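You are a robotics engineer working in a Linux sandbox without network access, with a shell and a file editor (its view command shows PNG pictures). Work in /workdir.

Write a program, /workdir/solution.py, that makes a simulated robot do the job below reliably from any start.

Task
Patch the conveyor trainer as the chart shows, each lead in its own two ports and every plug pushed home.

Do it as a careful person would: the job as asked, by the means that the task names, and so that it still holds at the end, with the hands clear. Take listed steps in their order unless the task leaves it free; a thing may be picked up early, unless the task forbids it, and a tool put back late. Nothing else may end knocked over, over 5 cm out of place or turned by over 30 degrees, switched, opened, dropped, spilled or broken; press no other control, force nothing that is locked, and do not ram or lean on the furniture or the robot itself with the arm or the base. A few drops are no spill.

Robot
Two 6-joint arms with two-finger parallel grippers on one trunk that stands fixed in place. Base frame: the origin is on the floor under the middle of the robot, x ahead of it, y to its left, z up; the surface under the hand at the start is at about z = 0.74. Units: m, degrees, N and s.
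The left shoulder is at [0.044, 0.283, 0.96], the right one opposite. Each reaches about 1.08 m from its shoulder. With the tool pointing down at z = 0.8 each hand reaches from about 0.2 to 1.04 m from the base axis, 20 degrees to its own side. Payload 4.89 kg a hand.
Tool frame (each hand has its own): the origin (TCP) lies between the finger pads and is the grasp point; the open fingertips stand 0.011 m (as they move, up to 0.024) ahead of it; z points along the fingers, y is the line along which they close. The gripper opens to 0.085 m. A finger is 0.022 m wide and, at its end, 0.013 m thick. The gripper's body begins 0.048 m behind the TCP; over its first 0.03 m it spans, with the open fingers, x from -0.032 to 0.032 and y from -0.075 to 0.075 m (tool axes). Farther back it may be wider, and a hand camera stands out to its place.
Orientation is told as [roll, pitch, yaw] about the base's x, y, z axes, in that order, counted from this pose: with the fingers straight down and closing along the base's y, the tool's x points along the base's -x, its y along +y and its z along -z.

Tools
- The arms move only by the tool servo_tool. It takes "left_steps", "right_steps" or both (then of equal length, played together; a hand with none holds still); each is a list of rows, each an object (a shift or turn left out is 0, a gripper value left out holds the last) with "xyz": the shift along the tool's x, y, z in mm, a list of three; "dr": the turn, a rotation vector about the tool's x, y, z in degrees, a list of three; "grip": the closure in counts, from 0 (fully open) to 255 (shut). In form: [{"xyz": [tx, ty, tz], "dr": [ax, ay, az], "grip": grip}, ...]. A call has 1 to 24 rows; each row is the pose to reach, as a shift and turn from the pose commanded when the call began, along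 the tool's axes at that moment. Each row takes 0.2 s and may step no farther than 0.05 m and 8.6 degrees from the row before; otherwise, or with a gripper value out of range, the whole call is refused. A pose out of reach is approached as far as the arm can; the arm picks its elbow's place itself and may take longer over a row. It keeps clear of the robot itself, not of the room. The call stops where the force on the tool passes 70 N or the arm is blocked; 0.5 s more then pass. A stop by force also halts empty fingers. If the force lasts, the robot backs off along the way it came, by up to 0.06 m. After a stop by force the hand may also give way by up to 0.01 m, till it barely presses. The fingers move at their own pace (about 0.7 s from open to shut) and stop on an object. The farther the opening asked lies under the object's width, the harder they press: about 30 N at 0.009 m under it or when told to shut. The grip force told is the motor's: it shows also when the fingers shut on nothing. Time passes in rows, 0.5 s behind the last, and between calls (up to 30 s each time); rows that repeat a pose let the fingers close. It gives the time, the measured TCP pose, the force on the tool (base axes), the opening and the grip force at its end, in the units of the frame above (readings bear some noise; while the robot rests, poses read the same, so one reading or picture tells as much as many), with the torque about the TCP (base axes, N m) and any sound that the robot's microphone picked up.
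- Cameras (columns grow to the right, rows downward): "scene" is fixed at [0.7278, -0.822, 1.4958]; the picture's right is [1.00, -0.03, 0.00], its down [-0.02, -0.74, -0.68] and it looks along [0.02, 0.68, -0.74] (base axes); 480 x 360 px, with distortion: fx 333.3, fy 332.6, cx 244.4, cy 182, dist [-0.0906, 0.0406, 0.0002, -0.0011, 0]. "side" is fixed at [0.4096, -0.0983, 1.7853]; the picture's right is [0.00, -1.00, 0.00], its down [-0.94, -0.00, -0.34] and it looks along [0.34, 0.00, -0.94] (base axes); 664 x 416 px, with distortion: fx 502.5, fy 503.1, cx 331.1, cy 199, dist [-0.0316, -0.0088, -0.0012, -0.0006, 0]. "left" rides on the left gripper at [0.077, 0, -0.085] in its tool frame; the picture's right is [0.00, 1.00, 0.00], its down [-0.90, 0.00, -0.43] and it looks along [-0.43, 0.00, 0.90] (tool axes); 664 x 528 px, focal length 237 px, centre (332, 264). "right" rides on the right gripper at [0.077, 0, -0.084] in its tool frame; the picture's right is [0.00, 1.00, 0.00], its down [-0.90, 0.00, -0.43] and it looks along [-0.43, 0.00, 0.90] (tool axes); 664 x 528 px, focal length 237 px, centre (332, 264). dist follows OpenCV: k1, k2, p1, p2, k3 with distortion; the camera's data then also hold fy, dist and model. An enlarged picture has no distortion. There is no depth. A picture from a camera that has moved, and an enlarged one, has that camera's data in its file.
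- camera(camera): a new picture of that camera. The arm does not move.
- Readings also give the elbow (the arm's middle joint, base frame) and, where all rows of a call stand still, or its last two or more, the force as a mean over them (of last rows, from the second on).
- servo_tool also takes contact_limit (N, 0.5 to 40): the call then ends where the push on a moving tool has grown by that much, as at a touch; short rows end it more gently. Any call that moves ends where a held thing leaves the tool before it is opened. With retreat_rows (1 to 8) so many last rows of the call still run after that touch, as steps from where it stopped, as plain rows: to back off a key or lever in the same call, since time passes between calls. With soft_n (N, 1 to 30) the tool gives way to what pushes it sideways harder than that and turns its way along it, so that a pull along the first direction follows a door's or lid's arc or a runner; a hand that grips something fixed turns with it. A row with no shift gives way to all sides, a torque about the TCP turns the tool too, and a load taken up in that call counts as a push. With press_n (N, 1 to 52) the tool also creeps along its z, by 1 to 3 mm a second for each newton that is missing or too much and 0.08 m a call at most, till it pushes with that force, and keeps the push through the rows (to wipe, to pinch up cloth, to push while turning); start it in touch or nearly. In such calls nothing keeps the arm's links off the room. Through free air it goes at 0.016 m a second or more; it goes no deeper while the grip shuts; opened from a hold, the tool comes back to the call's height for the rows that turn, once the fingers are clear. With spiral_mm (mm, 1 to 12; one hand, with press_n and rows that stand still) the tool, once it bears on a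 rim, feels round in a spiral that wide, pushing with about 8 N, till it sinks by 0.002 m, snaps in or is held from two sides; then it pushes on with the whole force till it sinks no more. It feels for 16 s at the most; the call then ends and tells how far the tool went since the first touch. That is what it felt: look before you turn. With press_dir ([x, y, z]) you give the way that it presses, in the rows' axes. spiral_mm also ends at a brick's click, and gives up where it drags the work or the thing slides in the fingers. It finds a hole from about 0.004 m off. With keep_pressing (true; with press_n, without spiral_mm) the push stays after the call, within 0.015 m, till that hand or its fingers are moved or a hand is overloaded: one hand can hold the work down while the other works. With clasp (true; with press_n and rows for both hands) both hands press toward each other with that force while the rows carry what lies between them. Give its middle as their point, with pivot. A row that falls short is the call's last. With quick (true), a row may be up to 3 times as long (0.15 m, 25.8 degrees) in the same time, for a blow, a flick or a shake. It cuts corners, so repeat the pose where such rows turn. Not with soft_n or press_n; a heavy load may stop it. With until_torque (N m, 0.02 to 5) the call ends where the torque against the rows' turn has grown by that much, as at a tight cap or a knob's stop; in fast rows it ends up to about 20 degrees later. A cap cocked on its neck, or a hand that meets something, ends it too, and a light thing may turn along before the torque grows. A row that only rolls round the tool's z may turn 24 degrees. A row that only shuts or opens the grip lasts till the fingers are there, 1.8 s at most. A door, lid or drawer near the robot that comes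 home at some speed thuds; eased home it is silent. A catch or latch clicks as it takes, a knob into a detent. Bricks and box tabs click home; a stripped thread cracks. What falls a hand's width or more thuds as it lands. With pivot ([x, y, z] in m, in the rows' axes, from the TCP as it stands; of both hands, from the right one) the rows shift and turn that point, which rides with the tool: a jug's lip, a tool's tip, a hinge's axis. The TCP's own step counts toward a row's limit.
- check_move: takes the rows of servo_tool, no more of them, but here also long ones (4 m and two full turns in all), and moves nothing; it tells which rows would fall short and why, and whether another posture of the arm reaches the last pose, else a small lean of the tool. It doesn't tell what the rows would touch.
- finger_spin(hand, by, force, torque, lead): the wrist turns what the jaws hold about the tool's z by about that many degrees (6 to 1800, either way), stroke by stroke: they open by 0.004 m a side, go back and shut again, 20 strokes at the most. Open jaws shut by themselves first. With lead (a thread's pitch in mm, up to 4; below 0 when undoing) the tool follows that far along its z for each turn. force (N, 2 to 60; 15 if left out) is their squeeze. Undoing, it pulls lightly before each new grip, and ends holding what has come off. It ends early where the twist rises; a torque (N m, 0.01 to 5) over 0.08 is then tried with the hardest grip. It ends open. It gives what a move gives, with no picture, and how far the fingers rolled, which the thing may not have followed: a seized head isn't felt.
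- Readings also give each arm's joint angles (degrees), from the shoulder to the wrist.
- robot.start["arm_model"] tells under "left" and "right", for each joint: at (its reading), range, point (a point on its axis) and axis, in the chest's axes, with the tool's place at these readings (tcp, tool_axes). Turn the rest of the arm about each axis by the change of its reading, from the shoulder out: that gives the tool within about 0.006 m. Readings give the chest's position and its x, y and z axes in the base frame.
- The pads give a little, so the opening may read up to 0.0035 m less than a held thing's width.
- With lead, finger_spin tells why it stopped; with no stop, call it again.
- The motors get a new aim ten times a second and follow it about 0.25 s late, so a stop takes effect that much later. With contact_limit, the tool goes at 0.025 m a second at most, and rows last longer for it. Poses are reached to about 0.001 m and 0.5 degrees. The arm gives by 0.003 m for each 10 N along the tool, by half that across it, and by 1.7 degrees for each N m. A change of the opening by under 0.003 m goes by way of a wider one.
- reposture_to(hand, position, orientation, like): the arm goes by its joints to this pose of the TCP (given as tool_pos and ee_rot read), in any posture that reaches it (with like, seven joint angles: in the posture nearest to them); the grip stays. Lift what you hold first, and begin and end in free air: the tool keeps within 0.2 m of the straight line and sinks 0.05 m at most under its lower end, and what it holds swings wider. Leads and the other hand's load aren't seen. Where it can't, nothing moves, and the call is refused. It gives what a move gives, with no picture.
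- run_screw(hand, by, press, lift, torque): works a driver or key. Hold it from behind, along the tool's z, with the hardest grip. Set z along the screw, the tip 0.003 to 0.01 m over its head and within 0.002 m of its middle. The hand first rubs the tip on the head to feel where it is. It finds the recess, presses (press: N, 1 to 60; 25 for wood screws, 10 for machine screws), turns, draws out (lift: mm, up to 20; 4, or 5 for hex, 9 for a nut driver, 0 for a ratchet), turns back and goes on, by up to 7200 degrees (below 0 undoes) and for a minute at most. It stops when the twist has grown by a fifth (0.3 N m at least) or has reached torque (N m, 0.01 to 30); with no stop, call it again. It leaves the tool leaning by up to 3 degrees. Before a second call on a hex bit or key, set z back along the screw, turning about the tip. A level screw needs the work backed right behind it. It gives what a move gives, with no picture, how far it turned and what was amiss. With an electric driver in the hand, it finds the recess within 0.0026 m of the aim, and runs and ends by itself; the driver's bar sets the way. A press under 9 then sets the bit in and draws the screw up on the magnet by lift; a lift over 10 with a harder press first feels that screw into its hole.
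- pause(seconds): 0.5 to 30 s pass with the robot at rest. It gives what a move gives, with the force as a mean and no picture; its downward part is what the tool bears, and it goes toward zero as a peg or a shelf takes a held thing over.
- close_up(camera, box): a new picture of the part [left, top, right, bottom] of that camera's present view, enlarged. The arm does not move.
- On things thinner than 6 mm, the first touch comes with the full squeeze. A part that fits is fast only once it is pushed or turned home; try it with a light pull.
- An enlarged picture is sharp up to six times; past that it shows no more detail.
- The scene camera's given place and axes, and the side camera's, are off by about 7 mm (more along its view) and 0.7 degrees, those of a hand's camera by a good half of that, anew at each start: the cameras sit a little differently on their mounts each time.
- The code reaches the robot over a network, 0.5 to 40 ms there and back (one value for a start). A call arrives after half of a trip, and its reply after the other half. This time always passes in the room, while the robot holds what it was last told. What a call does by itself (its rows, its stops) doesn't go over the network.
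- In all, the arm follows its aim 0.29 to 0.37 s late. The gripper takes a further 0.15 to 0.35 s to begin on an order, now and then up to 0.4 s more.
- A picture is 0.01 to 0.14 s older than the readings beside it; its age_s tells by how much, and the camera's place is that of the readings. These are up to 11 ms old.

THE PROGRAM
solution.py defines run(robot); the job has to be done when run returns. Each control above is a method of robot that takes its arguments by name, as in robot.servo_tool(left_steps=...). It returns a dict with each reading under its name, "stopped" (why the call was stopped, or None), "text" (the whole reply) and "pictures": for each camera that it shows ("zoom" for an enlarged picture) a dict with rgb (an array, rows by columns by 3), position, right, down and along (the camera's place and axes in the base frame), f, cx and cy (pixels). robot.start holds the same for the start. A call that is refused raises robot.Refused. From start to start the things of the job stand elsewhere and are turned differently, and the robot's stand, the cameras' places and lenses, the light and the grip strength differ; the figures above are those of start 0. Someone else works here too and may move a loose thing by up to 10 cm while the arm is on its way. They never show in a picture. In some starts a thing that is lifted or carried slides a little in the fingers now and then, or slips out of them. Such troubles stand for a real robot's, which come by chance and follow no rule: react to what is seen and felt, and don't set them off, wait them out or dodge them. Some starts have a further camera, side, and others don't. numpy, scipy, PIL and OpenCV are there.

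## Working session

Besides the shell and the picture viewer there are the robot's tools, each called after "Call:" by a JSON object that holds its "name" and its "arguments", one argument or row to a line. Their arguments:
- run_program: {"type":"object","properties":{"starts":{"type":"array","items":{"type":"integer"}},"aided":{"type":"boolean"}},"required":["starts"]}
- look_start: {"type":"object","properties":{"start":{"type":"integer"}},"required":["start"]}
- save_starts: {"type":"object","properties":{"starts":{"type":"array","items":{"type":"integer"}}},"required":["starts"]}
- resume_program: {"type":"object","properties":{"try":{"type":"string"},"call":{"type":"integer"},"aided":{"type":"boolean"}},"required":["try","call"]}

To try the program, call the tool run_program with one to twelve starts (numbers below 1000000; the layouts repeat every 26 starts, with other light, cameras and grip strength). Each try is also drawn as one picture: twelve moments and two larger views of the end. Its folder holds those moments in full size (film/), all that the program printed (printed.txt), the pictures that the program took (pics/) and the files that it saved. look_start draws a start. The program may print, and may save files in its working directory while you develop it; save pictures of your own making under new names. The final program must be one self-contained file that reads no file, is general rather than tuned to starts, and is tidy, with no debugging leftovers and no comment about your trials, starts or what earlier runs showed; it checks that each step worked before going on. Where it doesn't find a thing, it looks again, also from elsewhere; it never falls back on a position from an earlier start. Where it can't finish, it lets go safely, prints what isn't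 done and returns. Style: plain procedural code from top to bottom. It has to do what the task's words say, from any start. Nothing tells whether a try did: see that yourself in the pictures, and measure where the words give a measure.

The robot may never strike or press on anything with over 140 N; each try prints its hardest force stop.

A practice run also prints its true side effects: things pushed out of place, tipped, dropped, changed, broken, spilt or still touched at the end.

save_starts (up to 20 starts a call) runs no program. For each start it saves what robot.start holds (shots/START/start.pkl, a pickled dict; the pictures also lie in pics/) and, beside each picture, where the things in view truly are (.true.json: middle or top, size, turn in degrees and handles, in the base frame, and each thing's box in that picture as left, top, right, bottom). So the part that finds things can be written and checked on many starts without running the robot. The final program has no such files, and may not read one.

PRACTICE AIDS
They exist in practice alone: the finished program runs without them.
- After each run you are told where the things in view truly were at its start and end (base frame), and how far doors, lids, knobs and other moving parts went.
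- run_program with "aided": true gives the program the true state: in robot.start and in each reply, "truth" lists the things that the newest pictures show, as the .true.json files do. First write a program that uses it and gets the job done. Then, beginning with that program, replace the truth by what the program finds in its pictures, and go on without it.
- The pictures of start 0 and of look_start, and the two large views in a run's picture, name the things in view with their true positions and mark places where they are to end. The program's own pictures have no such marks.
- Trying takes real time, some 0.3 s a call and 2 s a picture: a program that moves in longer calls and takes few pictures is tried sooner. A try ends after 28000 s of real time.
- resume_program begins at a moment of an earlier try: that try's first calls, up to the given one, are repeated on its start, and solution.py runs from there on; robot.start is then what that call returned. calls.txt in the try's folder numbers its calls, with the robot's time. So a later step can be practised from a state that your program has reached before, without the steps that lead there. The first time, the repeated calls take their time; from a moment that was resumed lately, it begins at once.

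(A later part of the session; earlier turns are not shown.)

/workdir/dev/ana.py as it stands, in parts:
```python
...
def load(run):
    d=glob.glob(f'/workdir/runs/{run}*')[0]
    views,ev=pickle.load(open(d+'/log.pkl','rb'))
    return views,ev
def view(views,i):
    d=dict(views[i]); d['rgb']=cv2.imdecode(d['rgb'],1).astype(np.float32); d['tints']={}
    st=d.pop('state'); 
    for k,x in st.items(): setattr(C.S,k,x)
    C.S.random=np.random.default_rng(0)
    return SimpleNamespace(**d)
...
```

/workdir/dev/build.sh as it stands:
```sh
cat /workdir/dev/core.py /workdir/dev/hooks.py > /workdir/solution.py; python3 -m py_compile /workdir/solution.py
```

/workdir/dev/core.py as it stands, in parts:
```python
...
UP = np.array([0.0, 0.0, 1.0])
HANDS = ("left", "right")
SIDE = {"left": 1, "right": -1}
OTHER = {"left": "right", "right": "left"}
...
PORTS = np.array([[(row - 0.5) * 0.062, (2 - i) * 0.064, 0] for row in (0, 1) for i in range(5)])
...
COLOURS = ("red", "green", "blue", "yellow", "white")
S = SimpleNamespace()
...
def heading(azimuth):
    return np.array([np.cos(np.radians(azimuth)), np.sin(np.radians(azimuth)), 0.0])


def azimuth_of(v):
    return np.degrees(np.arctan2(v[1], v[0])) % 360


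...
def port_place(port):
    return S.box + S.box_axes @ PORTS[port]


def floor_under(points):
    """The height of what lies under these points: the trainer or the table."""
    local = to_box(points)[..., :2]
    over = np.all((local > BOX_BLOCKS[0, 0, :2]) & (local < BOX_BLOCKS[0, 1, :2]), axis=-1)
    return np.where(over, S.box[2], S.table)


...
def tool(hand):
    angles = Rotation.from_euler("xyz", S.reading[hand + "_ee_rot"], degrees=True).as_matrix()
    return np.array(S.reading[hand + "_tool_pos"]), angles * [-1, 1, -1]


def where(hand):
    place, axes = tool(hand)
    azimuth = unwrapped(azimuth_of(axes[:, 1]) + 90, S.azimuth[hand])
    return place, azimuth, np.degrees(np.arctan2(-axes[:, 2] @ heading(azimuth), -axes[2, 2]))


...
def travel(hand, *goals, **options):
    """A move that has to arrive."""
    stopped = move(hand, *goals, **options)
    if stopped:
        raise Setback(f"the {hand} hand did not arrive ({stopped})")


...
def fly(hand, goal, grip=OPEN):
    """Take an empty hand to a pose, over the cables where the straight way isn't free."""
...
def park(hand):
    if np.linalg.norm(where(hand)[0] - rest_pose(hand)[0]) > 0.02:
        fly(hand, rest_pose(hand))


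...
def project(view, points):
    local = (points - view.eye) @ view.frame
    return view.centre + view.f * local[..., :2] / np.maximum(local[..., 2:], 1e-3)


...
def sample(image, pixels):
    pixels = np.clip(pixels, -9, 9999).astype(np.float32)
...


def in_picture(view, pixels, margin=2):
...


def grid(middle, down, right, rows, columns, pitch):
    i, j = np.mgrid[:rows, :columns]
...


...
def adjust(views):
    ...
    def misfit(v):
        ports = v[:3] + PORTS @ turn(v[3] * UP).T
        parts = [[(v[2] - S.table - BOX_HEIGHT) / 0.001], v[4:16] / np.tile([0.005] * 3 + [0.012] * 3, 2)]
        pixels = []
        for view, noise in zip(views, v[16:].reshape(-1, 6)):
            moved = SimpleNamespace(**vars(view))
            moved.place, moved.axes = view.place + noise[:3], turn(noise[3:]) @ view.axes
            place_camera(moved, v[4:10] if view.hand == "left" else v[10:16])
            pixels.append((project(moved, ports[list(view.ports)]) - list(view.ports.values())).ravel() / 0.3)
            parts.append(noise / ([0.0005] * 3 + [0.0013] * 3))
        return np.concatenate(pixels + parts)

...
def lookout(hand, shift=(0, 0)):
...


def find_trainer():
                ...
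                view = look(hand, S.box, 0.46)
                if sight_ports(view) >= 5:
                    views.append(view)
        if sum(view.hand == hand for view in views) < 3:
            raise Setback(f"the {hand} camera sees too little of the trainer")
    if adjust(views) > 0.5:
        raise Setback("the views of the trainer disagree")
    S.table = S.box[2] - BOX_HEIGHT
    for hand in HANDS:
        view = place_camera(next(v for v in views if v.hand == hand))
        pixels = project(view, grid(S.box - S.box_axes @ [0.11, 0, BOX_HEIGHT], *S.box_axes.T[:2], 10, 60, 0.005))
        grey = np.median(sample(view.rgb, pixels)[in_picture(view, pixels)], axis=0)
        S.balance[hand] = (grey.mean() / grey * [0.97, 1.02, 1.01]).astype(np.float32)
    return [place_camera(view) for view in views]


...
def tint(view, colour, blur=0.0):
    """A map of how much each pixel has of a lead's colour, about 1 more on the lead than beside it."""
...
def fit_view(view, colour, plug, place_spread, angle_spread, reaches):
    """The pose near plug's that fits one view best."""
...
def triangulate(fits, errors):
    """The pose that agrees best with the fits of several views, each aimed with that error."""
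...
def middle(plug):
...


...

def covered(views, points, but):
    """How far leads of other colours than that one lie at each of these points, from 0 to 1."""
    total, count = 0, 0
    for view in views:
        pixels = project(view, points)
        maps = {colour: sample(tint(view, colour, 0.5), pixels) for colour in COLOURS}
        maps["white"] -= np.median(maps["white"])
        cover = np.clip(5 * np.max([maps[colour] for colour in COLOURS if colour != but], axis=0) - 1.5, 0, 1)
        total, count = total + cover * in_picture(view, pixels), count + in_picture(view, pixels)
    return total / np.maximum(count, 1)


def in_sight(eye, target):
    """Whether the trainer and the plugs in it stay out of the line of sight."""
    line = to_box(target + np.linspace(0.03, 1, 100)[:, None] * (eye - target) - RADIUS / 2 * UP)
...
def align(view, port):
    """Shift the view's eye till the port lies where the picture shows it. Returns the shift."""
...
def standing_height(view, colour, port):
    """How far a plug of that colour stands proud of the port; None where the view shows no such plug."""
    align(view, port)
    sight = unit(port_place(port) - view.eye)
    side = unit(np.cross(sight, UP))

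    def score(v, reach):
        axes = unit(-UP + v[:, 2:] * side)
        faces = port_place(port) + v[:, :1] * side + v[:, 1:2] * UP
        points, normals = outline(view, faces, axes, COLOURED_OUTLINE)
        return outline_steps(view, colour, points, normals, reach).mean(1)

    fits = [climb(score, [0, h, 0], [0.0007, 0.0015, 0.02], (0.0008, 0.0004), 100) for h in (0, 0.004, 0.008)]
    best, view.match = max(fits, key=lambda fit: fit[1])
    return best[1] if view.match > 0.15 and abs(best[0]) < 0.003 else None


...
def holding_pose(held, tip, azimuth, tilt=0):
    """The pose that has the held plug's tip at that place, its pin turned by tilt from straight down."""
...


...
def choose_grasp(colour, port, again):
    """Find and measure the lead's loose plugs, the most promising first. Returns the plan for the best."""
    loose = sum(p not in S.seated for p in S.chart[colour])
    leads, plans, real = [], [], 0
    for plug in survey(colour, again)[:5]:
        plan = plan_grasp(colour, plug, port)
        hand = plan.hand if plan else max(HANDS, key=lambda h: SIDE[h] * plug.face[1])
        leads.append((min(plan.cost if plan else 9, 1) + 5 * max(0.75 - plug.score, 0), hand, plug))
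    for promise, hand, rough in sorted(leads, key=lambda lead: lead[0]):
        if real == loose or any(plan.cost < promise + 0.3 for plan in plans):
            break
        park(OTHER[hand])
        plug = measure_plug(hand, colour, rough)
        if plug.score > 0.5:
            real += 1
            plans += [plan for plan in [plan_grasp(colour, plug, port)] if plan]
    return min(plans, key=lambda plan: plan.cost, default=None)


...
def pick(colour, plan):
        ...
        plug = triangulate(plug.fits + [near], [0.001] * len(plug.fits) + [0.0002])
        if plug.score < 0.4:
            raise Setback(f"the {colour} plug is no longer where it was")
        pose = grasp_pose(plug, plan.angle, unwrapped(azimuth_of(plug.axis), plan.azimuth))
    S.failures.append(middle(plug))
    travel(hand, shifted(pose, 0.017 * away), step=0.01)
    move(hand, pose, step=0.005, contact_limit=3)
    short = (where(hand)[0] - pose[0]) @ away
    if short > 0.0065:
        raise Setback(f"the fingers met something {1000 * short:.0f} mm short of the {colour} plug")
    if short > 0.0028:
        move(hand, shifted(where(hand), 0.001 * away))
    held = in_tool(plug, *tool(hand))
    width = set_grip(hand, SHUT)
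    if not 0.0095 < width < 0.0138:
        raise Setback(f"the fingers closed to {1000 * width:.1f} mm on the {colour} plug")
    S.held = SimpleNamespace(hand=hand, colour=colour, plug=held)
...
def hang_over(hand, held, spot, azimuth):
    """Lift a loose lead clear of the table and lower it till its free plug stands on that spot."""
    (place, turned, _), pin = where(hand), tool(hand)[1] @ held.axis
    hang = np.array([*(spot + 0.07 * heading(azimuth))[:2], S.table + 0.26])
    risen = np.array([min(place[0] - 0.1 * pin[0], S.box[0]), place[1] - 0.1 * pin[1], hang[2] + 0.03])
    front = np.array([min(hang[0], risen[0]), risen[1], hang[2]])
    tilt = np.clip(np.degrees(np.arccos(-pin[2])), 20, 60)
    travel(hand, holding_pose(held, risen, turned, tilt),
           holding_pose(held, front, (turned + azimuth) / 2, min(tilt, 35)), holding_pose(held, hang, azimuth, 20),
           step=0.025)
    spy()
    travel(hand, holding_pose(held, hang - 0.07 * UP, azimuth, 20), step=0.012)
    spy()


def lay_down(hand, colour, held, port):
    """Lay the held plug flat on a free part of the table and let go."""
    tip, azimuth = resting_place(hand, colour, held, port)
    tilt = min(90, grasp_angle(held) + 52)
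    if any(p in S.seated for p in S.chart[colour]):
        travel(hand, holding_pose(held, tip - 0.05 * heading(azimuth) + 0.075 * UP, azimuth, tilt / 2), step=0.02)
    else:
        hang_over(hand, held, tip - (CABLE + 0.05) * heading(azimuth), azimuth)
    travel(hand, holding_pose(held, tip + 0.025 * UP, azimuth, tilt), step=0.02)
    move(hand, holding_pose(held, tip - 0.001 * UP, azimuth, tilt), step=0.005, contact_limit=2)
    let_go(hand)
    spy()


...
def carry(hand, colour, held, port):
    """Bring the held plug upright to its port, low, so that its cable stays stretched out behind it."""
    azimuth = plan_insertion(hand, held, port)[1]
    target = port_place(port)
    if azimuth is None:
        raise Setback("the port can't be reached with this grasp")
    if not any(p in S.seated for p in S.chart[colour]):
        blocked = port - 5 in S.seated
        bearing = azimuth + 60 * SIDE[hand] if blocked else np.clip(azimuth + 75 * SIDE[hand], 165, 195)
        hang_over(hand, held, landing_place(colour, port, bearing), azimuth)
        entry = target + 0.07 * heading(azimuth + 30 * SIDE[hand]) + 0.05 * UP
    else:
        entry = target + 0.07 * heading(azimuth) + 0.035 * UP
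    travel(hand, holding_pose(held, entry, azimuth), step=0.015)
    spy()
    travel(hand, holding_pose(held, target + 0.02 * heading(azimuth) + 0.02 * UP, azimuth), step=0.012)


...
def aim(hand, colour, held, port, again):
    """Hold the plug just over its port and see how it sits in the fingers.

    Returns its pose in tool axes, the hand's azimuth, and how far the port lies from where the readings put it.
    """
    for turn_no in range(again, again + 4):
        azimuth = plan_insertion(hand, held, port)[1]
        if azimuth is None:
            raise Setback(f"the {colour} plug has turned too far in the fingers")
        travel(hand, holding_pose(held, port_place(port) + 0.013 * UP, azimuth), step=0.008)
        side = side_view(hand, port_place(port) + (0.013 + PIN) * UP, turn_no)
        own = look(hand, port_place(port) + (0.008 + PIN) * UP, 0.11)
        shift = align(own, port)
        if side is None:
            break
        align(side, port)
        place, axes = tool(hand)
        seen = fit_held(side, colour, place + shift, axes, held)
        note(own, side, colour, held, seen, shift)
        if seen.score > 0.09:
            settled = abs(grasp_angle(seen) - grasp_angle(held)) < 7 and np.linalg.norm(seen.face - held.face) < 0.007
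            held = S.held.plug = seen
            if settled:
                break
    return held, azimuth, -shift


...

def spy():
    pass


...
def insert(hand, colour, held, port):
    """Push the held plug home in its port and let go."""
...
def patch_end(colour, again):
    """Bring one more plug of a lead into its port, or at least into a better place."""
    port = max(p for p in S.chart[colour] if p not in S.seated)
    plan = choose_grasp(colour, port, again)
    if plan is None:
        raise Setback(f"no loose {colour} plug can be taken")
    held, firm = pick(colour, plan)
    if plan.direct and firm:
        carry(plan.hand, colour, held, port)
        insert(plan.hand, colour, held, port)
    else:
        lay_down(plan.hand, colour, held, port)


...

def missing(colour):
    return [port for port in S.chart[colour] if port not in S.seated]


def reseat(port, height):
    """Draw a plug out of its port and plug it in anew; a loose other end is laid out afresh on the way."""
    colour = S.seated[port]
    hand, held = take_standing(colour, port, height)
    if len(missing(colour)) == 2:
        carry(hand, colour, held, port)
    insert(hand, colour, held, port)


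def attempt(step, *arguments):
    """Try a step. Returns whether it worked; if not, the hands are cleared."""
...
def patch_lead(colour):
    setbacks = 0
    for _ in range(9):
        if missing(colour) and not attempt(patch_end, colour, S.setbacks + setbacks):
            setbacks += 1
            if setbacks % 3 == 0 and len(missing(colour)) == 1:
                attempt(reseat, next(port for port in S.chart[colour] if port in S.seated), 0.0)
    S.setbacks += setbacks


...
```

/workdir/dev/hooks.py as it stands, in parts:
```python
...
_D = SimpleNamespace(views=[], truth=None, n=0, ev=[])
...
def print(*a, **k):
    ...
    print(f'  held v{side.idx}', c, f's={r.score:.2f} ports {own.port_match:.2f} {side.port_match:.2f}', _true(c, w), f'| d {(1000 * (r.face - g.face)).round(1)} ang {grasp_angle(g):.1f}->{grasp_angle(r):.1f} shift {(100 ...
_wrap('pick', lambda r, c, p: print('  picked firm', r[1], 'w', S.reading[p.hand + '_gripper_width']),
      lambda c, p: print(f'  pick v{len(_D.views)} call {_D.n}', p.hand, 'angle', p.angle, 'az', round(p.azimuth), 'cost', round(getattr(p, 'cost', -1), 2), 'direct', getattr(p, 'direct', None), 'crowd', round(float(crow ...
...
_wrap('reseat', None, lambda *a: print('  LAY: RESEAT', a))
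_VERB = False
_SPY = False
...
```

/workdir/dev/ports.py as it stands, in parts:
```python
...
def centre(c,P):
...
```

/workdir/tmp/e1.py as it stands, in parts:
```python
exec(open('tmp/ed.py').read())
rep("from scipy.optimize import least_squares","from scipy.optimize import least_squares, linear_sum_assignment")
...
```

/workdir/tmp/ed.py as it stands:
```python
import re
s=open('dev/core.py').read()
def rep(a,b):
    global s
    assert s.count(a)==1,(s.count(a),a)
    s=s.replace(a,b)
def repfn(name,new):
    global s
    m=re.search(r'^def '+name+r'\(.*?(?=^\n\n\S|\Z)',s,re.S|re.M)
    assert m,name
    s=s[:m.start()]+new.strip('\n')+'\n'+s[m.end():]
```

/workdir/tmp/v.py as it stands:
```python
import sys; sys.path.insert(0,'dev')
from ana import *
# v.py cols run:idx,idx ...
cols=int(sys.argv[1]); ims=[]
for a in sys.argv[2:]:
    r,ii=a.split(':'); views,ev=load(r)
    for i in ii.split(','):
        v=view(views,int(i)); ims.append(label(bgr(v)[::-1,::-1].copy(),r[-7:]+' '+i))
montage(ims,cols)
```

```bash
cd /workdir && python3 tmp/v.py 3 015_start0:93,94,95,100,101,102,111,113,119; grep -A14 "pick v92" runs/015_start0/log.txt | cut -c1-210; cat > tmp/cr.py <<'E'
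import sys; sys.path.insert(0,'dev')
from ana import *
from core import *
views,ev=load('015_start2')
for e in [e for e in ev if e[0]=='measure'][2:6]:
    vs=[view(views,i) for i in e[1]]
    fits=[fit_view(v,e[2],SimpleNamespace(face=e[3],axis=e[4]),0.007,0.25,(0.005,0.003,0.0015,0.0007)) for v in vs]
    plug=triangulate(fits,[0.001]*2)
    ahead = heading(azimuth_of(plug.axis)); centre = middle(plug) - 0.005 * ahead; centre[2]=0.744
    P=grid(centre, ahead, np.cross(UP, ahead), 18, 50, 0.001)
    for v in vs:
        px=project(v,P); m={c:sample(tint(v,c,0.5),px) for c in COLOURS}; m['white']-=np.median(m['white'])
        print(e[2],{c:round(float(x.max()),2) for c,x in m.items()}, m['white'].mean(0)[::3].round(1))
E
python3 tmp/cr.py
```

```text
  pick v92 call 318 left angle 40 az 94 cost 1.54 direct True crowd 1.5
  picked firm True w 0.0125
  landing [0.724 0.081] bearing 165.0 165
  held v93 blue s=0.19 ports 0.94 0.90  | err [ 1.  -1.1  0.5] tilt 0 | d [-0.1  0.   2.3] ang 40.1->41.3 shift [-0.2  0.3 -0.7] az 105
   [335 t=616.8] ["left hand out of reach, approached as far as the arm can: row 4 (row 4: the arm would meet the robot's body; short by 0.0 m and 0.0 degrees)", 'the left went: [0.0002, 0.0014, -0.0016]']
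  depth 9.5
   [336 t=617.6] ["left hand out of reach, approached as far as the arm can: row 1 (row 1: the arm would meet the robot's body; short by 0.0 m and 0.0 degrees)"]
  depth 9.5
  depth 9.5
   [338 t=621.3] ['left hand out of reach, approached as far as the arm can: row 4 (row 4: the arm would meet the other arm; short by 0.007 m and 3.0 degrees)']
Setback: the left hand did not arrive (it fell short).
  LAY DOWN call 338
   [342 t=632.3] ['stopped in row 1 (left hand): TOUCH']
   [343 t=635.8] ['heard: thud']
== blue call 345 t 640.7
green {'red': 1.0, 'green': 1.0, 'blue': 0.0, 'yellow': 0.0, 'white': 1.63} [ 0.2 -1.4 -1.1  0.3  0.1 -0.7 -1.2 -0.8 -0.  -0.8 -0.6  0.8  1.1  1.4  1.5  1.6  1.6]
green {'red': 1.0, 'green': 1.0, 'blue': 0.0, 'yellow': 0.0, 'white': 1.1} [ 0.8  0.4 -1.1 -2.4 -0.2  0.1 -0.1 -1.4 -1.  -1.5 -1.8 -1.9  0.4  0.8  0.9  1.   1. ]
green {'red': 0.0, 'green': 1.0, 'blue': 0.0, 'yellow': 0.0, 'white': 0.76} [ 0.7  0.7  0.7  0.5  0.3 -0.5 -1.8 -1.4 -1.2 -2.3 -2.3 -1.3 -0.4 -0.1  0.2  0.3  0.3]
green {'red': 0.0, 'green': 1.0, 'blue': 0.0, 'yellow': 0.0, 'white': 0.47} [ 0.4  0.4  0.4  0.3  0.1 -0.9 -3.  -2.4 -1.5 -1.6 -2.  -0.6 -0.2  0.1  0.2  0.1  0.1]
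green {'red': 0.0, 'green': 1.0, 'blue': 0.0, 'yellow': 0.0, 'white': 0.56} [ 0.5  0.5  0.4  0.3  0.1 -1.3 -1.7 -1.1 -1.1 -2.3 -2.4 -1.2 -0.4  0.   0.3  0.4  0.5]
green {'red': 0.0, 'green': 1.0, 'blue': 0.0, 'yellow': 0.0, 'white': 0.48} [ 0.4  0.4  0.3  0.2  0.1 -0.9 -2.9 -2.4 -1.7 -1.6 -2.1 -0.6 -0.2  0.1  0.2  0.3  0.3]
green {'red': 0.0, 'green': 1.0, 'blue': 0.0, 'yellow': 0.0, 'white': 0.71} [ 0.5  0.4  0.3  0.2  0.1 -0.1 -0.6 -1.4 -1.8 -1.4 -1.  -1.2 -1.4 -0.8  0.1  0.4  0.6]
green {'red': 0.0, 'green': 1.0, 'blue': 0.0, 'yellow': 0.0, 'white': 0.49} [ 0.5  0.4  0.3  0.3  0.2 -0.1 -1.4 -1.9 -1.3 -2.5 -2.5 -2.2 -0.9  0.   0.2  0.2  0.3]
```

View /workdir/tmp/m.png

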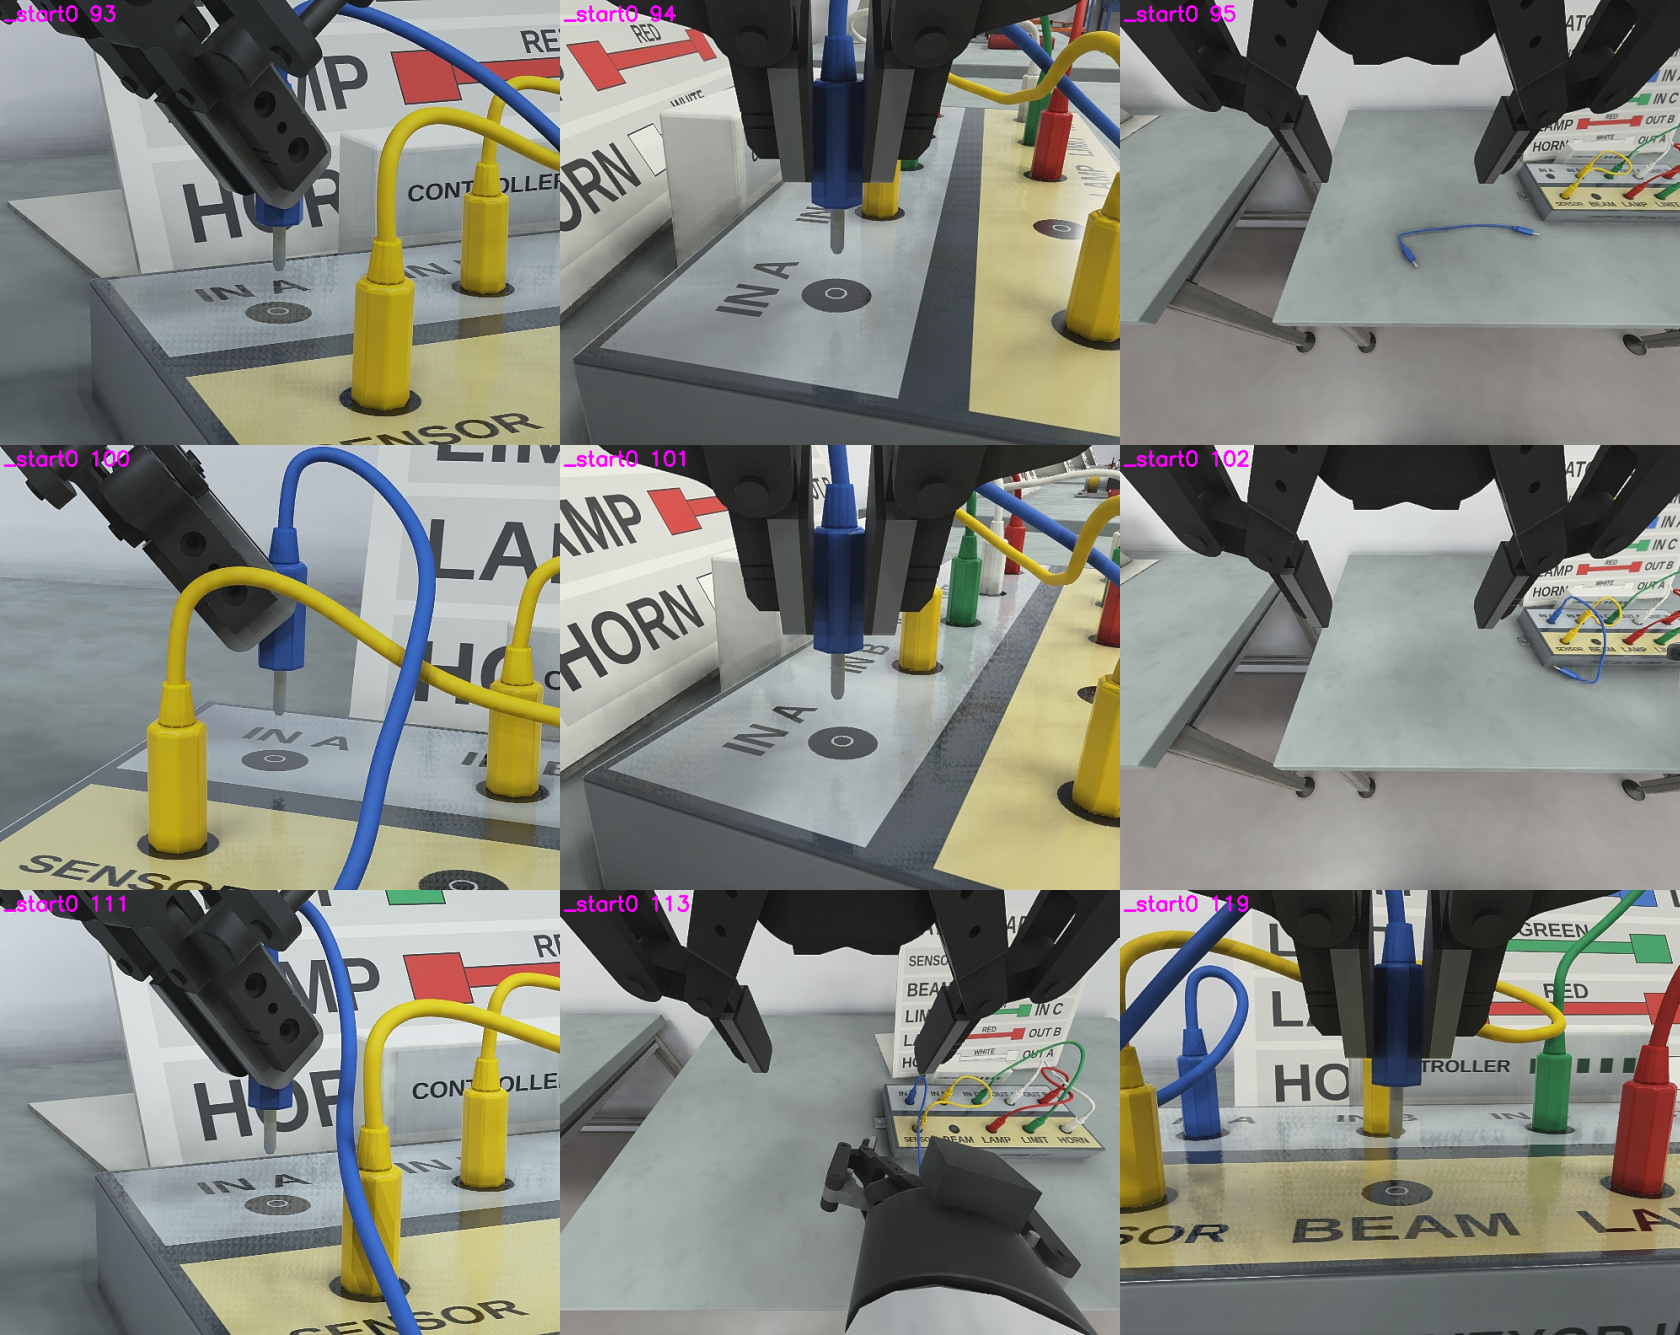

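```bash
cd /workdir && cat > dev/stat.py <<'E'
import sys,re,glob,numpy as np
sys.path.insert(0,'/workdir/dev'); from core import PORTS
CH={'yellow':6,'blue':5,'green':7,'red':9,'white':8}
out={c:[] for c in CH}
for f in sorted(sum([glob.glob(f'/workdir/runs/{r}_start*/log.txt') for r in sys.argv[1:]],[])):
    L=open(f).read().split('\n'); st=re.search(r'start(\d+)',f)[1]
    box=np.array([float(x) for x in re.search(r'\] \[([^\]]*)\]',L[0])[1].split()]); land=None; ok=False
    for l in L:
        if l.startswith('  landing'): land=l.split()[-1]; ok=False
        if 'held v' in l and land: haz=l.split()[-1]
        if 'snap' in l: ok=True
        m=re.search(r'measure v\d+ \w+ (\w+) c=\[(.*?)\] az=(\d+) tilt=([\d.]+) s=([\d.]+)',l)
        if m and land and ok and float(m[5])>0.7:
            d=np.array([float(x) for x in m[2].split()])-box-PORTS[CH[m[1]]]
            out[m[1]].append(f"s{st}:h{haz} L{land}>b{np.degrees(np.arctan2(d[1],d[0]))%360:.0f} r{1000*np.hypot(*d[:2]):.0f} a{m[3]}"); land=None
for c in out: print(c,' | '.join(out[c]))
E
mv dev/stat.py dev/lands.py; python3 dev/lands.py 015
```

```text
yellow s0:h125 L195>b192 r196 a161 | s1:h125 L195>b209 r202 a178 | s2:h125 L195>b193 r188 a158 | s3:h125 L195>b204 r202 a177 | s5:h125 L190>b195 r191 a162 | s8:h125 L195>b196 r179 a172
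blue s0:h115 L175>b178 r121 a50 | s0:h105 L165>b160 r167 a67 | s1:h115 L175>b169 r189 a132 | s2:h115 L175>b184 r162 a99 | s3:h115 L175>b181 r170 a133 | s5:h115 L175>b184 r166 a103 | s8:h115 L175>b179 r176 a137
green s0:h125 L180>b177 r179 a139 | s1:h125 L195>b201 r200 a173 | s2:h125 L195>b198 r179 a127 | s3:h125 L195>b200 r196 a170 | s5:h125 L205>b204 r184 a168 | s8:h125 L195>b201 r191 a169
red s0:h245 L200>b183 r163 a220 | s1:h245 L185>b183 r168 a218 | s2:h245 L170>b166 r178 a233 | s3:h235 L165>b158 r189 a173 | s5:h245 L185>b183 r164 a220 | s8:h245 L185>b189 r177 a220
white s0:h125 L205>b200 r190 a178 | s1:h125 L185>b192 r195 a162 | s1:h125 L180>b185 r190 a153 | s2:h125 L185>b184 r182 a148 | s5:h125 L195>b195 r149 a137 | s8:h125 L195>b188 r173 a147
```

```bash
cd /workdir && cat > tmp/e2.py <<'E'
exec(open('tmp/ed.py').read())
repfn('covered','''
def covered(views, points, but):
    """How far loose leads of other colours than that one lie at each of these points, from 0 to 1."""
    total, count = 0, 0
    for view in views:
        pixels, cover = project(view, points), 0
        for colour in COLOURS:
            if colour != but and missing(colour):
                values = sample(tint(view, colour, 0.5), pixels)
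                values -= np.percentile(values, 80) * (colour == "white")
                cover = np.maximum(cover, np.clip(5 * values - 1.5, 0, 1))
        total, count = total + cover * in_picture(view, pixels), count + in_picture(view, pixels)
    return total / np.maximum(count, 1)
''')
rep('''def missing(colour):
    return [port for port in S.chart[colour] if port not in S.seated]


''','')
rep('''def floor_under(points):''','''def missing(colour):
    """The ports of a lead that are still empty."""
    return [port for port in S.chart[colour] if port not in S.seated]


def floor_under(points):''')
rep("BOX_HEIGHT) / 0.001]","BOX_HEIGHT) / 0.0004]")
rep('''    for hand in HANDS:
        fly(hand, lookout(hand, [(0, 0)''','''    for hand in sorted(HANDS, key=lambda h: SIDE[h] * where(h)[0][1]):
        fly(hand, lookout(hand, [(0, 0)''')
rep("    loose = sum(p not in S.seated for p in S.chart[colour])\n","")
rep("if real == loose or","if real == len(missing(colour)) or")
rep("5 * max(0.75 - plug.score, 0)","8 * max(0.8 - plug.score, 0)")
rep("        if plug.score > 0.5:\n","        if plug.score > (0.7 if colour == \"white\" else 0.5):\n")
rep('''    travel(hand, holding_pose(held, risen, turned, tilt),
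           holding_pose(held, front, (turned + azimuth) / 2, min(tilt, 35)), holding_pose(held, hang, azimuth, 20),
           step=0.025)''','''    travel(hand, holding_pose(held, risen, turned, tilt), step=0.02, contact_limit=TUG)
    travel(hand, holding_pose(held, front, (turned + azimuth) / 2, min(tilt, 35)),
           holding_pose(held, hang, azimuth, 20), step=0.025)''')
rep('''PROUD = ''','''TUG = 5  # the pull, in newtons, at which a cable counts as caught
PROUD = ''')
rep('''        align(side, port)
        place, axes = tool(hand)
''','''        align(side, port)
        place, axes = tool(hand)
        park(OTHER[hand])
''')
rep('''    if not any(p in S.seated for p in S.chart[colour]):
        blocked''','''    if len(missing(colour)) == 2:
        blocked''')
rep('''    if any(p in S.seated for p in S.chart[colour]):
        travel''','''    if len(missing(colour)) == 1:
        travel''')
rep("    port = max(p for p in S.chart[colour] if p not in S.seated)","    port = max(missing(colour))")
rep('''    travel(hand, holding_pose(held, entry, azimuth), step=0.015)''','''    travel(hand, holding_pose(held, entry, azimuth), step=0.015, contact_limit=TUG)''')
rep('''        if missing(colour) and not attempt(''','''        if missing(colour) and setbacks < 5 and not attempt(''')
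rep("    if short > 0.0065:","    note2(short)\n    if short > 0.0065:")
rep("def spy():","def note2(*a):\n    pass\n\n\ndef spy():")
open('dev/core.py','w').write(s)
h=open('dev/hooks.py').read()
h=h.replace("_VERB = False","def note2(short): _D.short = short\n_VERB = False")
h=h.replace("'w', S.reading[p.hand + '_gripper_width'])","'w', S.reading[p.hand + '_gripper_width'], 'short', round(1000 * _D.short, 1))")
open('dev/hooks.py','w').write(h)
E
python3 tmp/e2.py && sh dev/build.sh && cat > tmp/st.py <<'E'
import sys; sys.path.insert(0,'dev')
from ana import *
from core import *
res=[]
for run in ('015_start0','015_start2','015_start8','015_start3'):
    views,ev=load(run)
    for e in [e for e in ev if e[0]=='held'][:7]:
        v=view(views,e[5])
        for p in range(10):
            px=project(v,port_place(p)+np.outer([0,0.04],UP))
            if p not in S.seated and p not in S.chart[e[2]] and in_picture(v,px,40).all():
                for c in ('white','blue'):
                    v=view(views,e[5]); standing_height(v,c,p); res.append((c[0],round(v.match,2)))
print(sorted(res))
E
python3 tmp/st.py
```

```text
[('b', -0.26), ('b', -0.25), ('b', -0.24), ('b', -0.23), ('b', -0.23), ('b', -0.23), ('b', -0.23), ('b', -0.23), ('b', -0.22), ('b', -0.22), ('b', -0.22), ('b', -0.22), ('b', -0.22), ('b', -0.22), ('b', -0.22), ('b', -0.21), ('b', -0.21), ('b', -0.21), ('b', -0.21), ('b', -0.21), ('b', -0.2), ('b', -0.2), ('b', -0.2), ('b', -0.2), ('b', -0.2), ('b', -0.19), ('b', -0.19), ('b', -0.19), ('b', -0.19), ('b', -0.19), ('b', -0.18), ('b', -0.18), ('b', -0.17), ('b', -0.17), ('b', -0.17), ('b', -0.17), ('b', -0.17), ('b', -0.17), ('b', -0.17), ('b', -0.17), ('b', -0.16), ('b', -0.16), ('b', -0.16), ('b', -0.16), ('b', -0.16), ('b', -0.16), ('b', -0.16), ('b', -0.15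), ('b', -0.15), ('b', -0.15), ('b', -0.15), ('b', -0.15), ('b', -0.13), ('b', -0.13), ('b', -0.13), ('b', -0.09), ('b', -0.09), ('b', -0.09), ('b', -0.08), ('b', -0.08), ('b', -0.04), ('b', -0.02), ('b', -0.01), ('w', -0.11), ('w', -0.1), ('w', -0.09), ('w', -0.08), ('w', -0.08), ('w', -0.08), ('w', -0.08), ('w', -0.08), ('w', -0.07), ('w', -0.07), ('w', -0.07), ('w', -0.07), ('w', -0.07), ('w', -0.07), ('w', -0.07), ('w', -0.06), ('w', -0.06), ('w', -0.06), ('w', -0.06), ('w', -0.06), ('w', -0.05), ('w', -0.05), ('w', -0.05), ('w', -0.05), ('w', -0.05), ('w', -0.04), ('w', -0.04), ('w', -0.04), ('w', -0.04), ('w', -0.04), ('w', -0.04), ('w', -0.03), ('w', -0.03), ('w', -0.02), ('w', -0.02), ('w', -0.02), ('w', -0.02), ('w', -0.02), ('w', -0.02), ('w', -0.01), ('w', -0.01), ('w', -0.01), ('w', -0.01), ('w', -0.01), ('w', -0.01), ('w', -0.01), ('w', -0.01), ('w', 0.0), ('w', -0.0), ('w', 0.0), ('w', 0.0), ('w', 0.0), ('w', 0.02), ('w', 0.02), ('w', 0.02), ('w', 0.06), ('w', 0.06), ('w', 0.06), ('w', 0.07), ('w', 0.07), ('w', 0.11), ('w', 0.13), ('w', 0.14)]
```

```bash
cd /workdir && sed -i 's/view.match > 0.15 and/view.match > 0.1 and/' dev/core.py && sh dev/build.sh
```

```text
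(no output)
```

Call:
{"name": "run_program", "arguments": {
  "starts": [4,6,7,9,10,11,12,13],
  "aided": true
}}

```text
start 4: the program ran to its end; ended at 792 s after 373 calls; force stops 0; side effects: none; picture: runs/022_start4/film.png
truly, at the start (base frame, m): yellow lead middle [0.615, 0.244, 0.743]; yellow plug middle [0.617, 0.393, 0.746], turned 180.0 degrees; yellow plug middle [0.613, 0.096, 0.746], turned 180.0 degrees; blue lead middle [0.762, -0.226, 0.743]; blue plug middle [0.743, -0.079, 0.746], turned -172.0 degrees; blue plug middle [0.781, -0.373, 0.746], turned -172.0 degrees; green lead middle [0.664, 0.18, 0.743]; green plug middle [0.664, 0.329, 0.746], turned -179.0 degrees; green plug middle [0.664, 0.032, 0.746], turned -179.0 degrees; red lead middle [0.617, -0.196, 0.743]; red plug middle [0.61, -0.047, 0.746], turned -177.0 degrees; red plug middle [0.623, -0.344, 0.746], turned -177.0 degrees; white lead middle [0.715, 0.174, 0.743]; white plug middle [0.716, 0.323, 0.746], turned -180.0 degrees; white plug middle [0.714, 0.026, 0.746], turned -180.0 degrees
truly, at the end (base frame, m): yellow lead middle [0.84, 0.059, 0.833]; yellow plug middle [0.809, 0.128, 0.788], turned 34.0 degrees; yellow plug middle [0.871, 0.064, 0.788], turned 124.0 degrees; blue lead middle [0.833, 0.096, 0.864]; blue plug middle [0.871, 0.128, 0.788], turned -156.0 degrees; blue plug middle [0.809, 0.064, 0.788], turned -51.0 degrees; green lead middle [0.856, -0.045, 0.864]; green plug middle [0.871, 0.0, 0.788], turned -55.0 degrees; green plug middle [0.809, -0.064, 0.788], turned -133.0 degrees; red lead middle [0.846, -0.066, 0.859]; red plug middle [0.871, -0.129, 0.788], turned 64.0 degrees; red plug middle [0.809,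 0.0, 0.788], turned 106.0 degrees; white lead middle [0.878, -0.11, 0.829]; white plug middle [0.871, -0.064, 0.788], turned -57.0 degrees; white plug middle [0.809, -0.128, 0.788], turned -133.0 degrees
  LAY DOWN call 272 [272]
Setback: the left hand did not arrive (stopped in row 3 (left hand): the held thing left the tool; the command [297]
All leads are patched as the chart shows. [373]
seated 10 real 773 cpu 53 [373]

start 6: the program ran to its end; ended at 796 s after 366 calls; force stops 0; side effects: none; picture: runs/022_start6/film.png
truly, at the start (base frame, m): yellow lead middle [0.662, 0.116, 0.743]; yellow plug middle [0.659, 0.264, 0.746], turned -178.0 degrees; yellow plug middle [0.665, -0.033, 0.746], turned -178.0 degrees; blue lead middle [0.692, -0.264, 0.743]; blue plug middle [0.678, -0.116, 0.746], turned -175.0 degrees; blue plug middle [0.705, -0.412, 0.746], turned -174.0 degrees; green lead middle [0.729, 0.082, 0.743]; green plug middle [0.738, 0.23, 0.746], turned 177.0 degrees; green plug middle [0.719, -0.066, 0.746], turned 177.0 degrees; red lead middle [0.804, -0.371, 0.743]; red plug middle [0.777, -0.225, 0.746], turned -169.0 degrees; red plug middle [0.83, -0.518, 0.746], turned -169.0 degrees; white lead middle [0.765, 0.157, 0.743]; white plug middle [0.742, 0.304, 0.746], turned -171.0 degrees; white plug middle [0.787, 0.011, 0.746], turned -171.0 degrees
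truly, at the end (base frame, m): yellow lead middle [0.892, -0.041, 0.83]; yellow plug middle [0.859, 0.028, 0.788], turned 46.0 degrees; yellow plug middle [0.921, -0.036, 0.788], turned 125.0 degrees; blue lead middle [0.919, -0.021, 0.836]; blue plug middle [0.859, -0.036, 0.788], turned 114.0 degrees; blue plug middle [0.921, 0.028, 0.788], turned 116.0 degrees; green lead middle [0.904, -0.155, 0.859]; green plug middle [0.859, -0.164, 0.788], turned 49.0 degrees; green plug middle [0.921, -0.1, 0.788], turned 125.0 degrees; red lead middle [0.913, -0.158, 0.852]; red plug middle [0.859, -0.1, 0.788], turned -36.0 degrees; red plug middle [0.921, -0.228, 0.788], turned -114.0 degrees; white lead middle [0.897, -0.164, 0.835]; white plug middle [0.921, -0.164, 0.788], turned 55.0 degrees; white plug middle [0.859, -0.228, 0.788], turned 141.0 degrees
  LAY DOWN call 268 [268]
Setback: the left hand did not arrive (stopped in row 14 (left hand): the held thing left the tool; the comman [323]
All leads are patched as the chart shows. [366]
seated 10 real 749 cpu 48 [366]

start 7: the program ran to its end; ended at 682 s after 322 calls; force stops 0; side effects: none; picture: runs/022_start7/film.png
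truly, at the start (base frame, m): yellow lead middle [0.618, 0.14, 0.743]; yellow plug middle [0.629, 0.288, 0.746], turned 176.0 degrees; yellow plug middle [0.607, -0.008, 0.746], turned 176.0 degrees; blue lead middle [0.756, -0.168, 0.743]; blue plug middle [0.729, -0.022, 0.746], turned -169.0 degrees; blue plug middle [0.782, -0.314, 0.746], turned -169.0 degrees; green lead middle [0.675, 0.263, 0.743]; green plug middle [0.672, 0.412, 0.746], turned -178.0 degrees; green plug middle [0.678, 0.115, 0.746], turned -178.0 degrees; red lead middle [0.763, -0.267, 0.743]; red plug middle [0.751, -0.119, 0.746], turned -85.0 degrees; red plug middle [0.767, -0.416, 0.746], turned 180.0 degrees; white lead middle [0.708, 0.195, 0.743]; white plug middle [0.695, 0.343, 0.746], turned -174.0 degrees; white plug middle [0.721, 0.047, 0.746], turned -174.0 degrees
truly, at the end (base frame, m): yellow lead middle [0.84, 0.059, 0.832]; yellow plug middle [0.809, 0.128, 0.788], turned 35.0 degrees; yellow plug middle [0.871, 0.064, 0.788], turned 124.0 degrees; blue lead middle [0.852, 0.072, 0.859]; blue plug middle [0.809, 0.064, 0.788], turned 37.0 degrees; blue plug middle [0.871, 0.128, 0.788], turned 116.0 degrees; green lead middle [0.857, -0.053, 0.86]; green plug middle [0.809, -0.064, 0.788], turned 46.0 degrees; green plug middle [0.871, 0.0, 0.788], turned 126.0 degrees; red lead middle [0.841, -0.066, 0.838]; red plug middle [0.809, 0.0, 0.788], turned -64.0 degrees; red plug middle [0.871, -0.129, 0.788], turned -114.0 degrees; white lead middle [0.878, -0.11, 0.831]; white plug middle [0.871, -0.064, 0.788], turned -56.0 degrees; white plug middle [0.809, -0.128, 0.788], turned -132.0 degrees
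All leads are patched as the chart shows. [322]
seated 10 real 646 cpu 45 [322]

start 9: the program ran to its end; ended at 700 s after 323 calls; force stops 0; side effects: none; picture: runs/022_start9/film.png
truly, at the start (base frame, m): yellow lead middle [0.639, 0.256, 0.743]; yellow plug middle [0.634, 0.405, 0.746], turned -178.0 degrees; yellow plug middle [0.644, 0.108, 0.746], turned -178.0 degrees; blue lead middle [0.73, -0.174, 0.743]; blue plug middle [0.725, -0.026, 0.746], turned -178.0 degrees; blue plug middle [0.734, -0.323, 0.746], turned -178.0 degrees; green lead middle [0.662, 0.175, 0.743]; green plug middle [0.67, 0.323, 0.746], turned 178.0 degrees; green plug middle [0.654, 0.027, 0.746], turned 178.0 degrees; red lead middle [0.617, -0.111, 0.743]; red plug middle [0.621, 0.038, 0.746], turned 179.0 degrees; red plug middle [0.613, -0.259, 0.746], turned 179.0 degrees; white lead middle [0.71, 0.257, 0.743]; white plug middle [0.689, 0.404, 0.746], turned -171.0 degrees; white plug middle [0.732, 0.111, 0.746], turned -171.0 degrees
truly, at the end (base frame, m): yellow lead middle [0.84, 0.059, 0.83]; yellow plug middle [0.809, 0.128, 0.788], turned 40.0 degrees; yellow plug middle [0.871, 0.064, 0.788], turned 124.0 degrees; blue lead middle [0.85, 0.072, 0.86]; blue plug middle [0.809, 0.064, 0.788], turned 41.0 degrees; blue plug middle [0.871, 0.128, 0.788], turned 116.0 degrees; green lead middle [0.856, -0.047, 0.863]; green plug middle [0.809, -0.064, 0.788], turned 47.0 degrees; green plug middle [0.871, 0.0, 0.788], turned 125.0 degrees; red lead middle [0.846, -0.067, 0.849]; red plug middle [0.871, -0.128, 0.788], turned 65.0 degrees; red plug middle [0.809, 0.0, 0.788], turned 123.0 degrees; white lead middle [0.878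, -0.11, 0.829]; white plug middle [0.871, -0.064, 0.788], turned -56.0 degrees; white plug middle [0.809, -0.128, 0.788], turned -131.0 degrees
All leads are patched as the chart shows. [323]
seated 10 real 628 cpu 45 [323]

start 10: the program ran to its end; ended at 739 s after 344 calls; force stops 0; side effects: none; picture: runs/022_start10/film.png
truly, at the start (base frame, m): yellow lead middle [0.626, 0.05, 0.743]; yellow plug middle [0.644, 0.197, 0.746], turned 174.0 degrees; yellow plug middle [0.606, -0.097, 0.746], turned 168.0 degrees; blue lead middle [0.64, -0.304, 0.743]; blue plug middle [0.675, -0.161, 0.747], turned -172.0 degrees; blue plug middle [0.618, -0.451, 0.746], turned 173.0 degrees; green lead middle [0.656, 0.193, 0.743]; green plug middle [0.642, 0.34, 0.746], turned -174.0 degrees; green plug middle [0.67, 0.045, 0.746], turned -174.0 degrees; red lead middle [0.652, -0.152, 0.745]; red plug middle [0.612, -0.008, 0.748], turned 11.0 degrees; red plug middle [0.683, -0.297, 0.746], turned -168.0 degrees; white lead middle [0.697, 0.084, 0.743]; white plug middle [0.69, 0.232, 0.746], turned -177.0 degrees; white plug middle [0.704, -0.064, 0.746], turned -177.0 degrees
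truly, at the end (base frame, m): yellow lead middle [0.842, 0.009, 0.829]; yellow plug middle [0.809, 0.078, 0.788], turned 45.0 degrees; yellow plug middle [0.871, 0.014, 0.788], turned 125.0 degrees; blue lead middle [0.847, 0.041, 0.827]; blue plug middle [0.808, 0.014, 0.788], turned -5.0 degrees; blue plug middle [0.871, 0.078, 0.788], turned -67.0 degrees; green lead middle [0.859, -0.104, 0.859]; green plug middle [0.871, -0.05, 0.788], turned -56.0 degrees; green plug middle [0.809, -0.114, 0.788], turned -130.0 degrees; red lead middle [0.843, -0.117, 0.839]; red plug middle [0.871, -0.178, 0.788], turned 20.0 degrees; red plug middle [0.809, -0.05, 0.788], turned 141.0 degrees; white lead middle [0.879, -0.161, 0.829]; white plug middle [0.871, -0.114, 0.788], turned -56.0 degrees; white plug middle [0.809, -0.178, 0.788], turned -147.0 degrees
  LAY DOWN call 268 [268]
All leads are patched as the chart shows. [344]
seated 10 real 712 cpu 49 [344]

start 11: the program ran to its end; ended at 747 s after 346 calls; force stops 0; side effects: none; picture: runs/022_start11/film.png
truly, at the start (base frame, m): yellow lead middle [0.621, 0.149, 0.743]; yellow plug middle [0.633, 0.297, 0.746], turned 176.0 degrees; yellow plug middle [0.609, 0.001, 0.746], turned 176.0 degrees; blue lead middle [0.722, -0.314, 0.744]; blue plug middle [0.751, -0.17, 0.746], turned 164.0 degrees; blue plug middle [0.724, -0.462, 0.746], turned 5.0 degrees; green lead middle [0.724, 0.283, 0.743]; green plug middle [0.76, 0.427, 0.746], turned 167.0 degrees; green plug middle [0.688, 0.139, 0.746], turned 167.0 degrees; red lead middle [0.728, -0.27, 0.743]; red plug middle [0.685, -0.13, 0.746], turned -170.0 degrees; red plug middle [0.779, -0.408, 0.746], turned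 -162.0 degrees; white lead middle [0.749, 0.141, 0.743]; white plug middle [0.782, 0.286, 0.746], turned 168.0 degrees; white plug middle [0.717, -0.004, 0.746], turned 168.0 degrees
truly, at the end (base frame, m): yellow lead middle [0.839, 0.059, 0.831]; yellow plug middle [0.809, 0.128, 0.788], turned 35.0 degrees; yellow plug middle [0.871, 0.064, 0.788], turned 124.0 degrees; blue lead middle [0.846, 0.072, 0.86]; blue plug middle [0.809, 0.064, 0.788], turned -8.0 degrees; blue plug middle [0.871, 0.128, 0.788], turned 146.0 degrees; green lead middle [0.858, -0.05, 0.861]; green plug middle [0.809, -0.064, 0.788], turned 47.0 degrees; green plug middle [0.871, 0.0, 0.788], turned 125.0 degrees; red lead middle [0.844, -0.067, 0.845]; red plug middle [0.871, -0.128, 0.788], turned 64.0 degrees; red plug middle [0.808, 0.0, 0.788], turned 130.0 degrees; white lead middle [0.878, -0.11, 0.828]; white plug middle [0.871, -0.064, 0.788], turned -56.0 degrees; white plug middle [0.809, -0.128, 0.788], turned -132.0 degrees
  LAY DOWN call 269 [269]
All leads are patched as the chart shows. [346]
seated 10 real 699 cpu 48 [346]

start 12: the program ran to its end; ended at 690 s after 322 calls; force stops 0; side effects: none; picture: runs/022_start12/film.png
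truly, at the start (base frame, m): yellow lead middle [0.61, 0.22, 0.743]; yellow plug middle [0.609, 0.368, 0.746], turned -179.0 degrees; yellow plug middle [0.611, 0.071, 0.746], turned -179.0 degrees; blue lead middle [0.644, -0.181, 0.743]; blue plug middle [0.657, -0.033, 0.746], turned 175.0 degrees; blue plug middle [0.63, -0.329, 0.746], turned 175.0 degrees; green lead middle [0.632, 0.145, 0.743]; green plug middle [0.652, 0.292, 0.746], turned 173.0 degrees; green plug middle [0.612, -0.002, 0.746], turned 173.0 degrees; red lead middle [0.779, -0.255, 0.743]; red plug middle [0.73, -0.114, 0.746], turned -160.0 degrees; red plug middle [0.828, -0.395, 0.746], turned -160.0 degrees; white lead middle [0.757, 0.233, 0.743]; white plug middle [0.77, 0.381, 0.746], turned 175.0 degrees; white plug middle [0.744, 0.085, 0.746], turned 175.0 degrees
truly, at the end (base frame, m): yellow lead middle [0.838, 0.059, 0.829]; yellow plug middle [0.871, 0.064, 0.788], turned -56.0 degrees; yellow plug middle [0.809, 0.128, 0.788], turned -141.0 degrees; blue lead middle [0.849, 0.073, 0.861]; blue plug middle [0.809, 0.064, 0.788], turned 40.0 degrees; blue plug middle [0.871, 0.128, 0.788], turned 104.0 degrees; green lead middle [0.858, -0.054, 0.859]; green plug middle [0.809, -0.064, 0.788], turned 36.0 degrees; green plug middle [0.871, 0.0, 0.788], turned 125.0 degrees; red lead middle [0.839, -0.065, 0.835]; red plug middle [0.809, 0.0, 0.788], turned -74.0 degrees; red plug middle [0.871, -0.128, 0.788], turned -115.0 degrees; white lead middle [0.878, -0.11, 0.829]; white plug middle [0.871, -0.064, 0.788], turned -55.0 degrees; white plug middle [0.809, -0.128, 0.788], turned -131.0 degrees
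All leads are patched as the chart shows. [322]
seated 10 real 622 cpu 45 [322]

start 13: the program ran to its end; ended at 734 s after 343 calls; force stops 0; side effects: none; picture: runs/022_start13/film.png
truly, at the start (base frame, m): yellow lead middle [0.618, 0.261, 0.743]; yellow plug middle [0.618, 0.41, 0.746], turned -179.0 degrees; yellow plug middle [0.619, 0.113, 0.746], turned -179.0 degrees; blue lead middle [0.634, -0.102, 0.743]; blue plug middle [0.636, 0.046, 0.746], turned 180.0 degrees; blue plug middle [0.633, -0.251, 0.746], turned 180.0 degrees; green lead middle [0.651, 0.33, 0.743]; green plug middle [0.654, 0.478, 0.746], turned 180.0 degrees; green plug middle [0.649, 0.181, 0.746], turned 180.0 degrees; red lead middle [0.736, -0.155, 0.743]; red plug middle [0.706, -0.01, 0.746], turned -168.0 degrees; red plug middle [0.766, -0.301, 0.746], turned -168.0 degrees; white lead middle [0.72, 0.217, 0.743]; white plug middle [0.751, 0.363, 0.746], turned 169.0 degrees; white plug middle [0.689, 0.072, 0.746], turned 169.0 degrees
truly, at the end (base frame, m): yellow lead middle [0.84, 0.159, 0.831]; yellow plug middle [0.809, 0.228, 0.788], turned 37.0 degrees; yellow plug middle [0.871, 0.164, 0.788], turned 125.0 degrees; blue lead middle [0.848, 0.174, 0.862]; blue plug middle [0.871, 0.228, 0.788], turned -76.0 degrees; blue plug middle [0.809, 0.164, 0.788], turned -141.0 degrees; green lead middle [0.856, 0.057, 0.865]; green plug middle [0.871, 0.1, 0.788], turned -57.0 degrees; green plug middle [0.809, 0.036, 0.788], turned -145.0 degrees; red lead middle [0.847, 0.034, 0.859]; red plug middle [0.871, -0.028, 0.788], turned 66.0 degrees; red plug middle [0.808, 0.1, 0.788], turned 106.0 degrees; white lead middle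 [0.878, -0.011, 0.828]; white plug middle [0.871, 0.036, 0.788], turned -56.0 degrees; white plug middle [0.809, -0.028, 0.788], turned -143.0 degrees
Setback: the left hand did not arrive (stopped in row 8 (left hand): the held thing left the tool; the command [301]
All leads are patched as the chart shows. [343]
seated 10 real 655 cpu 48 [343]
```

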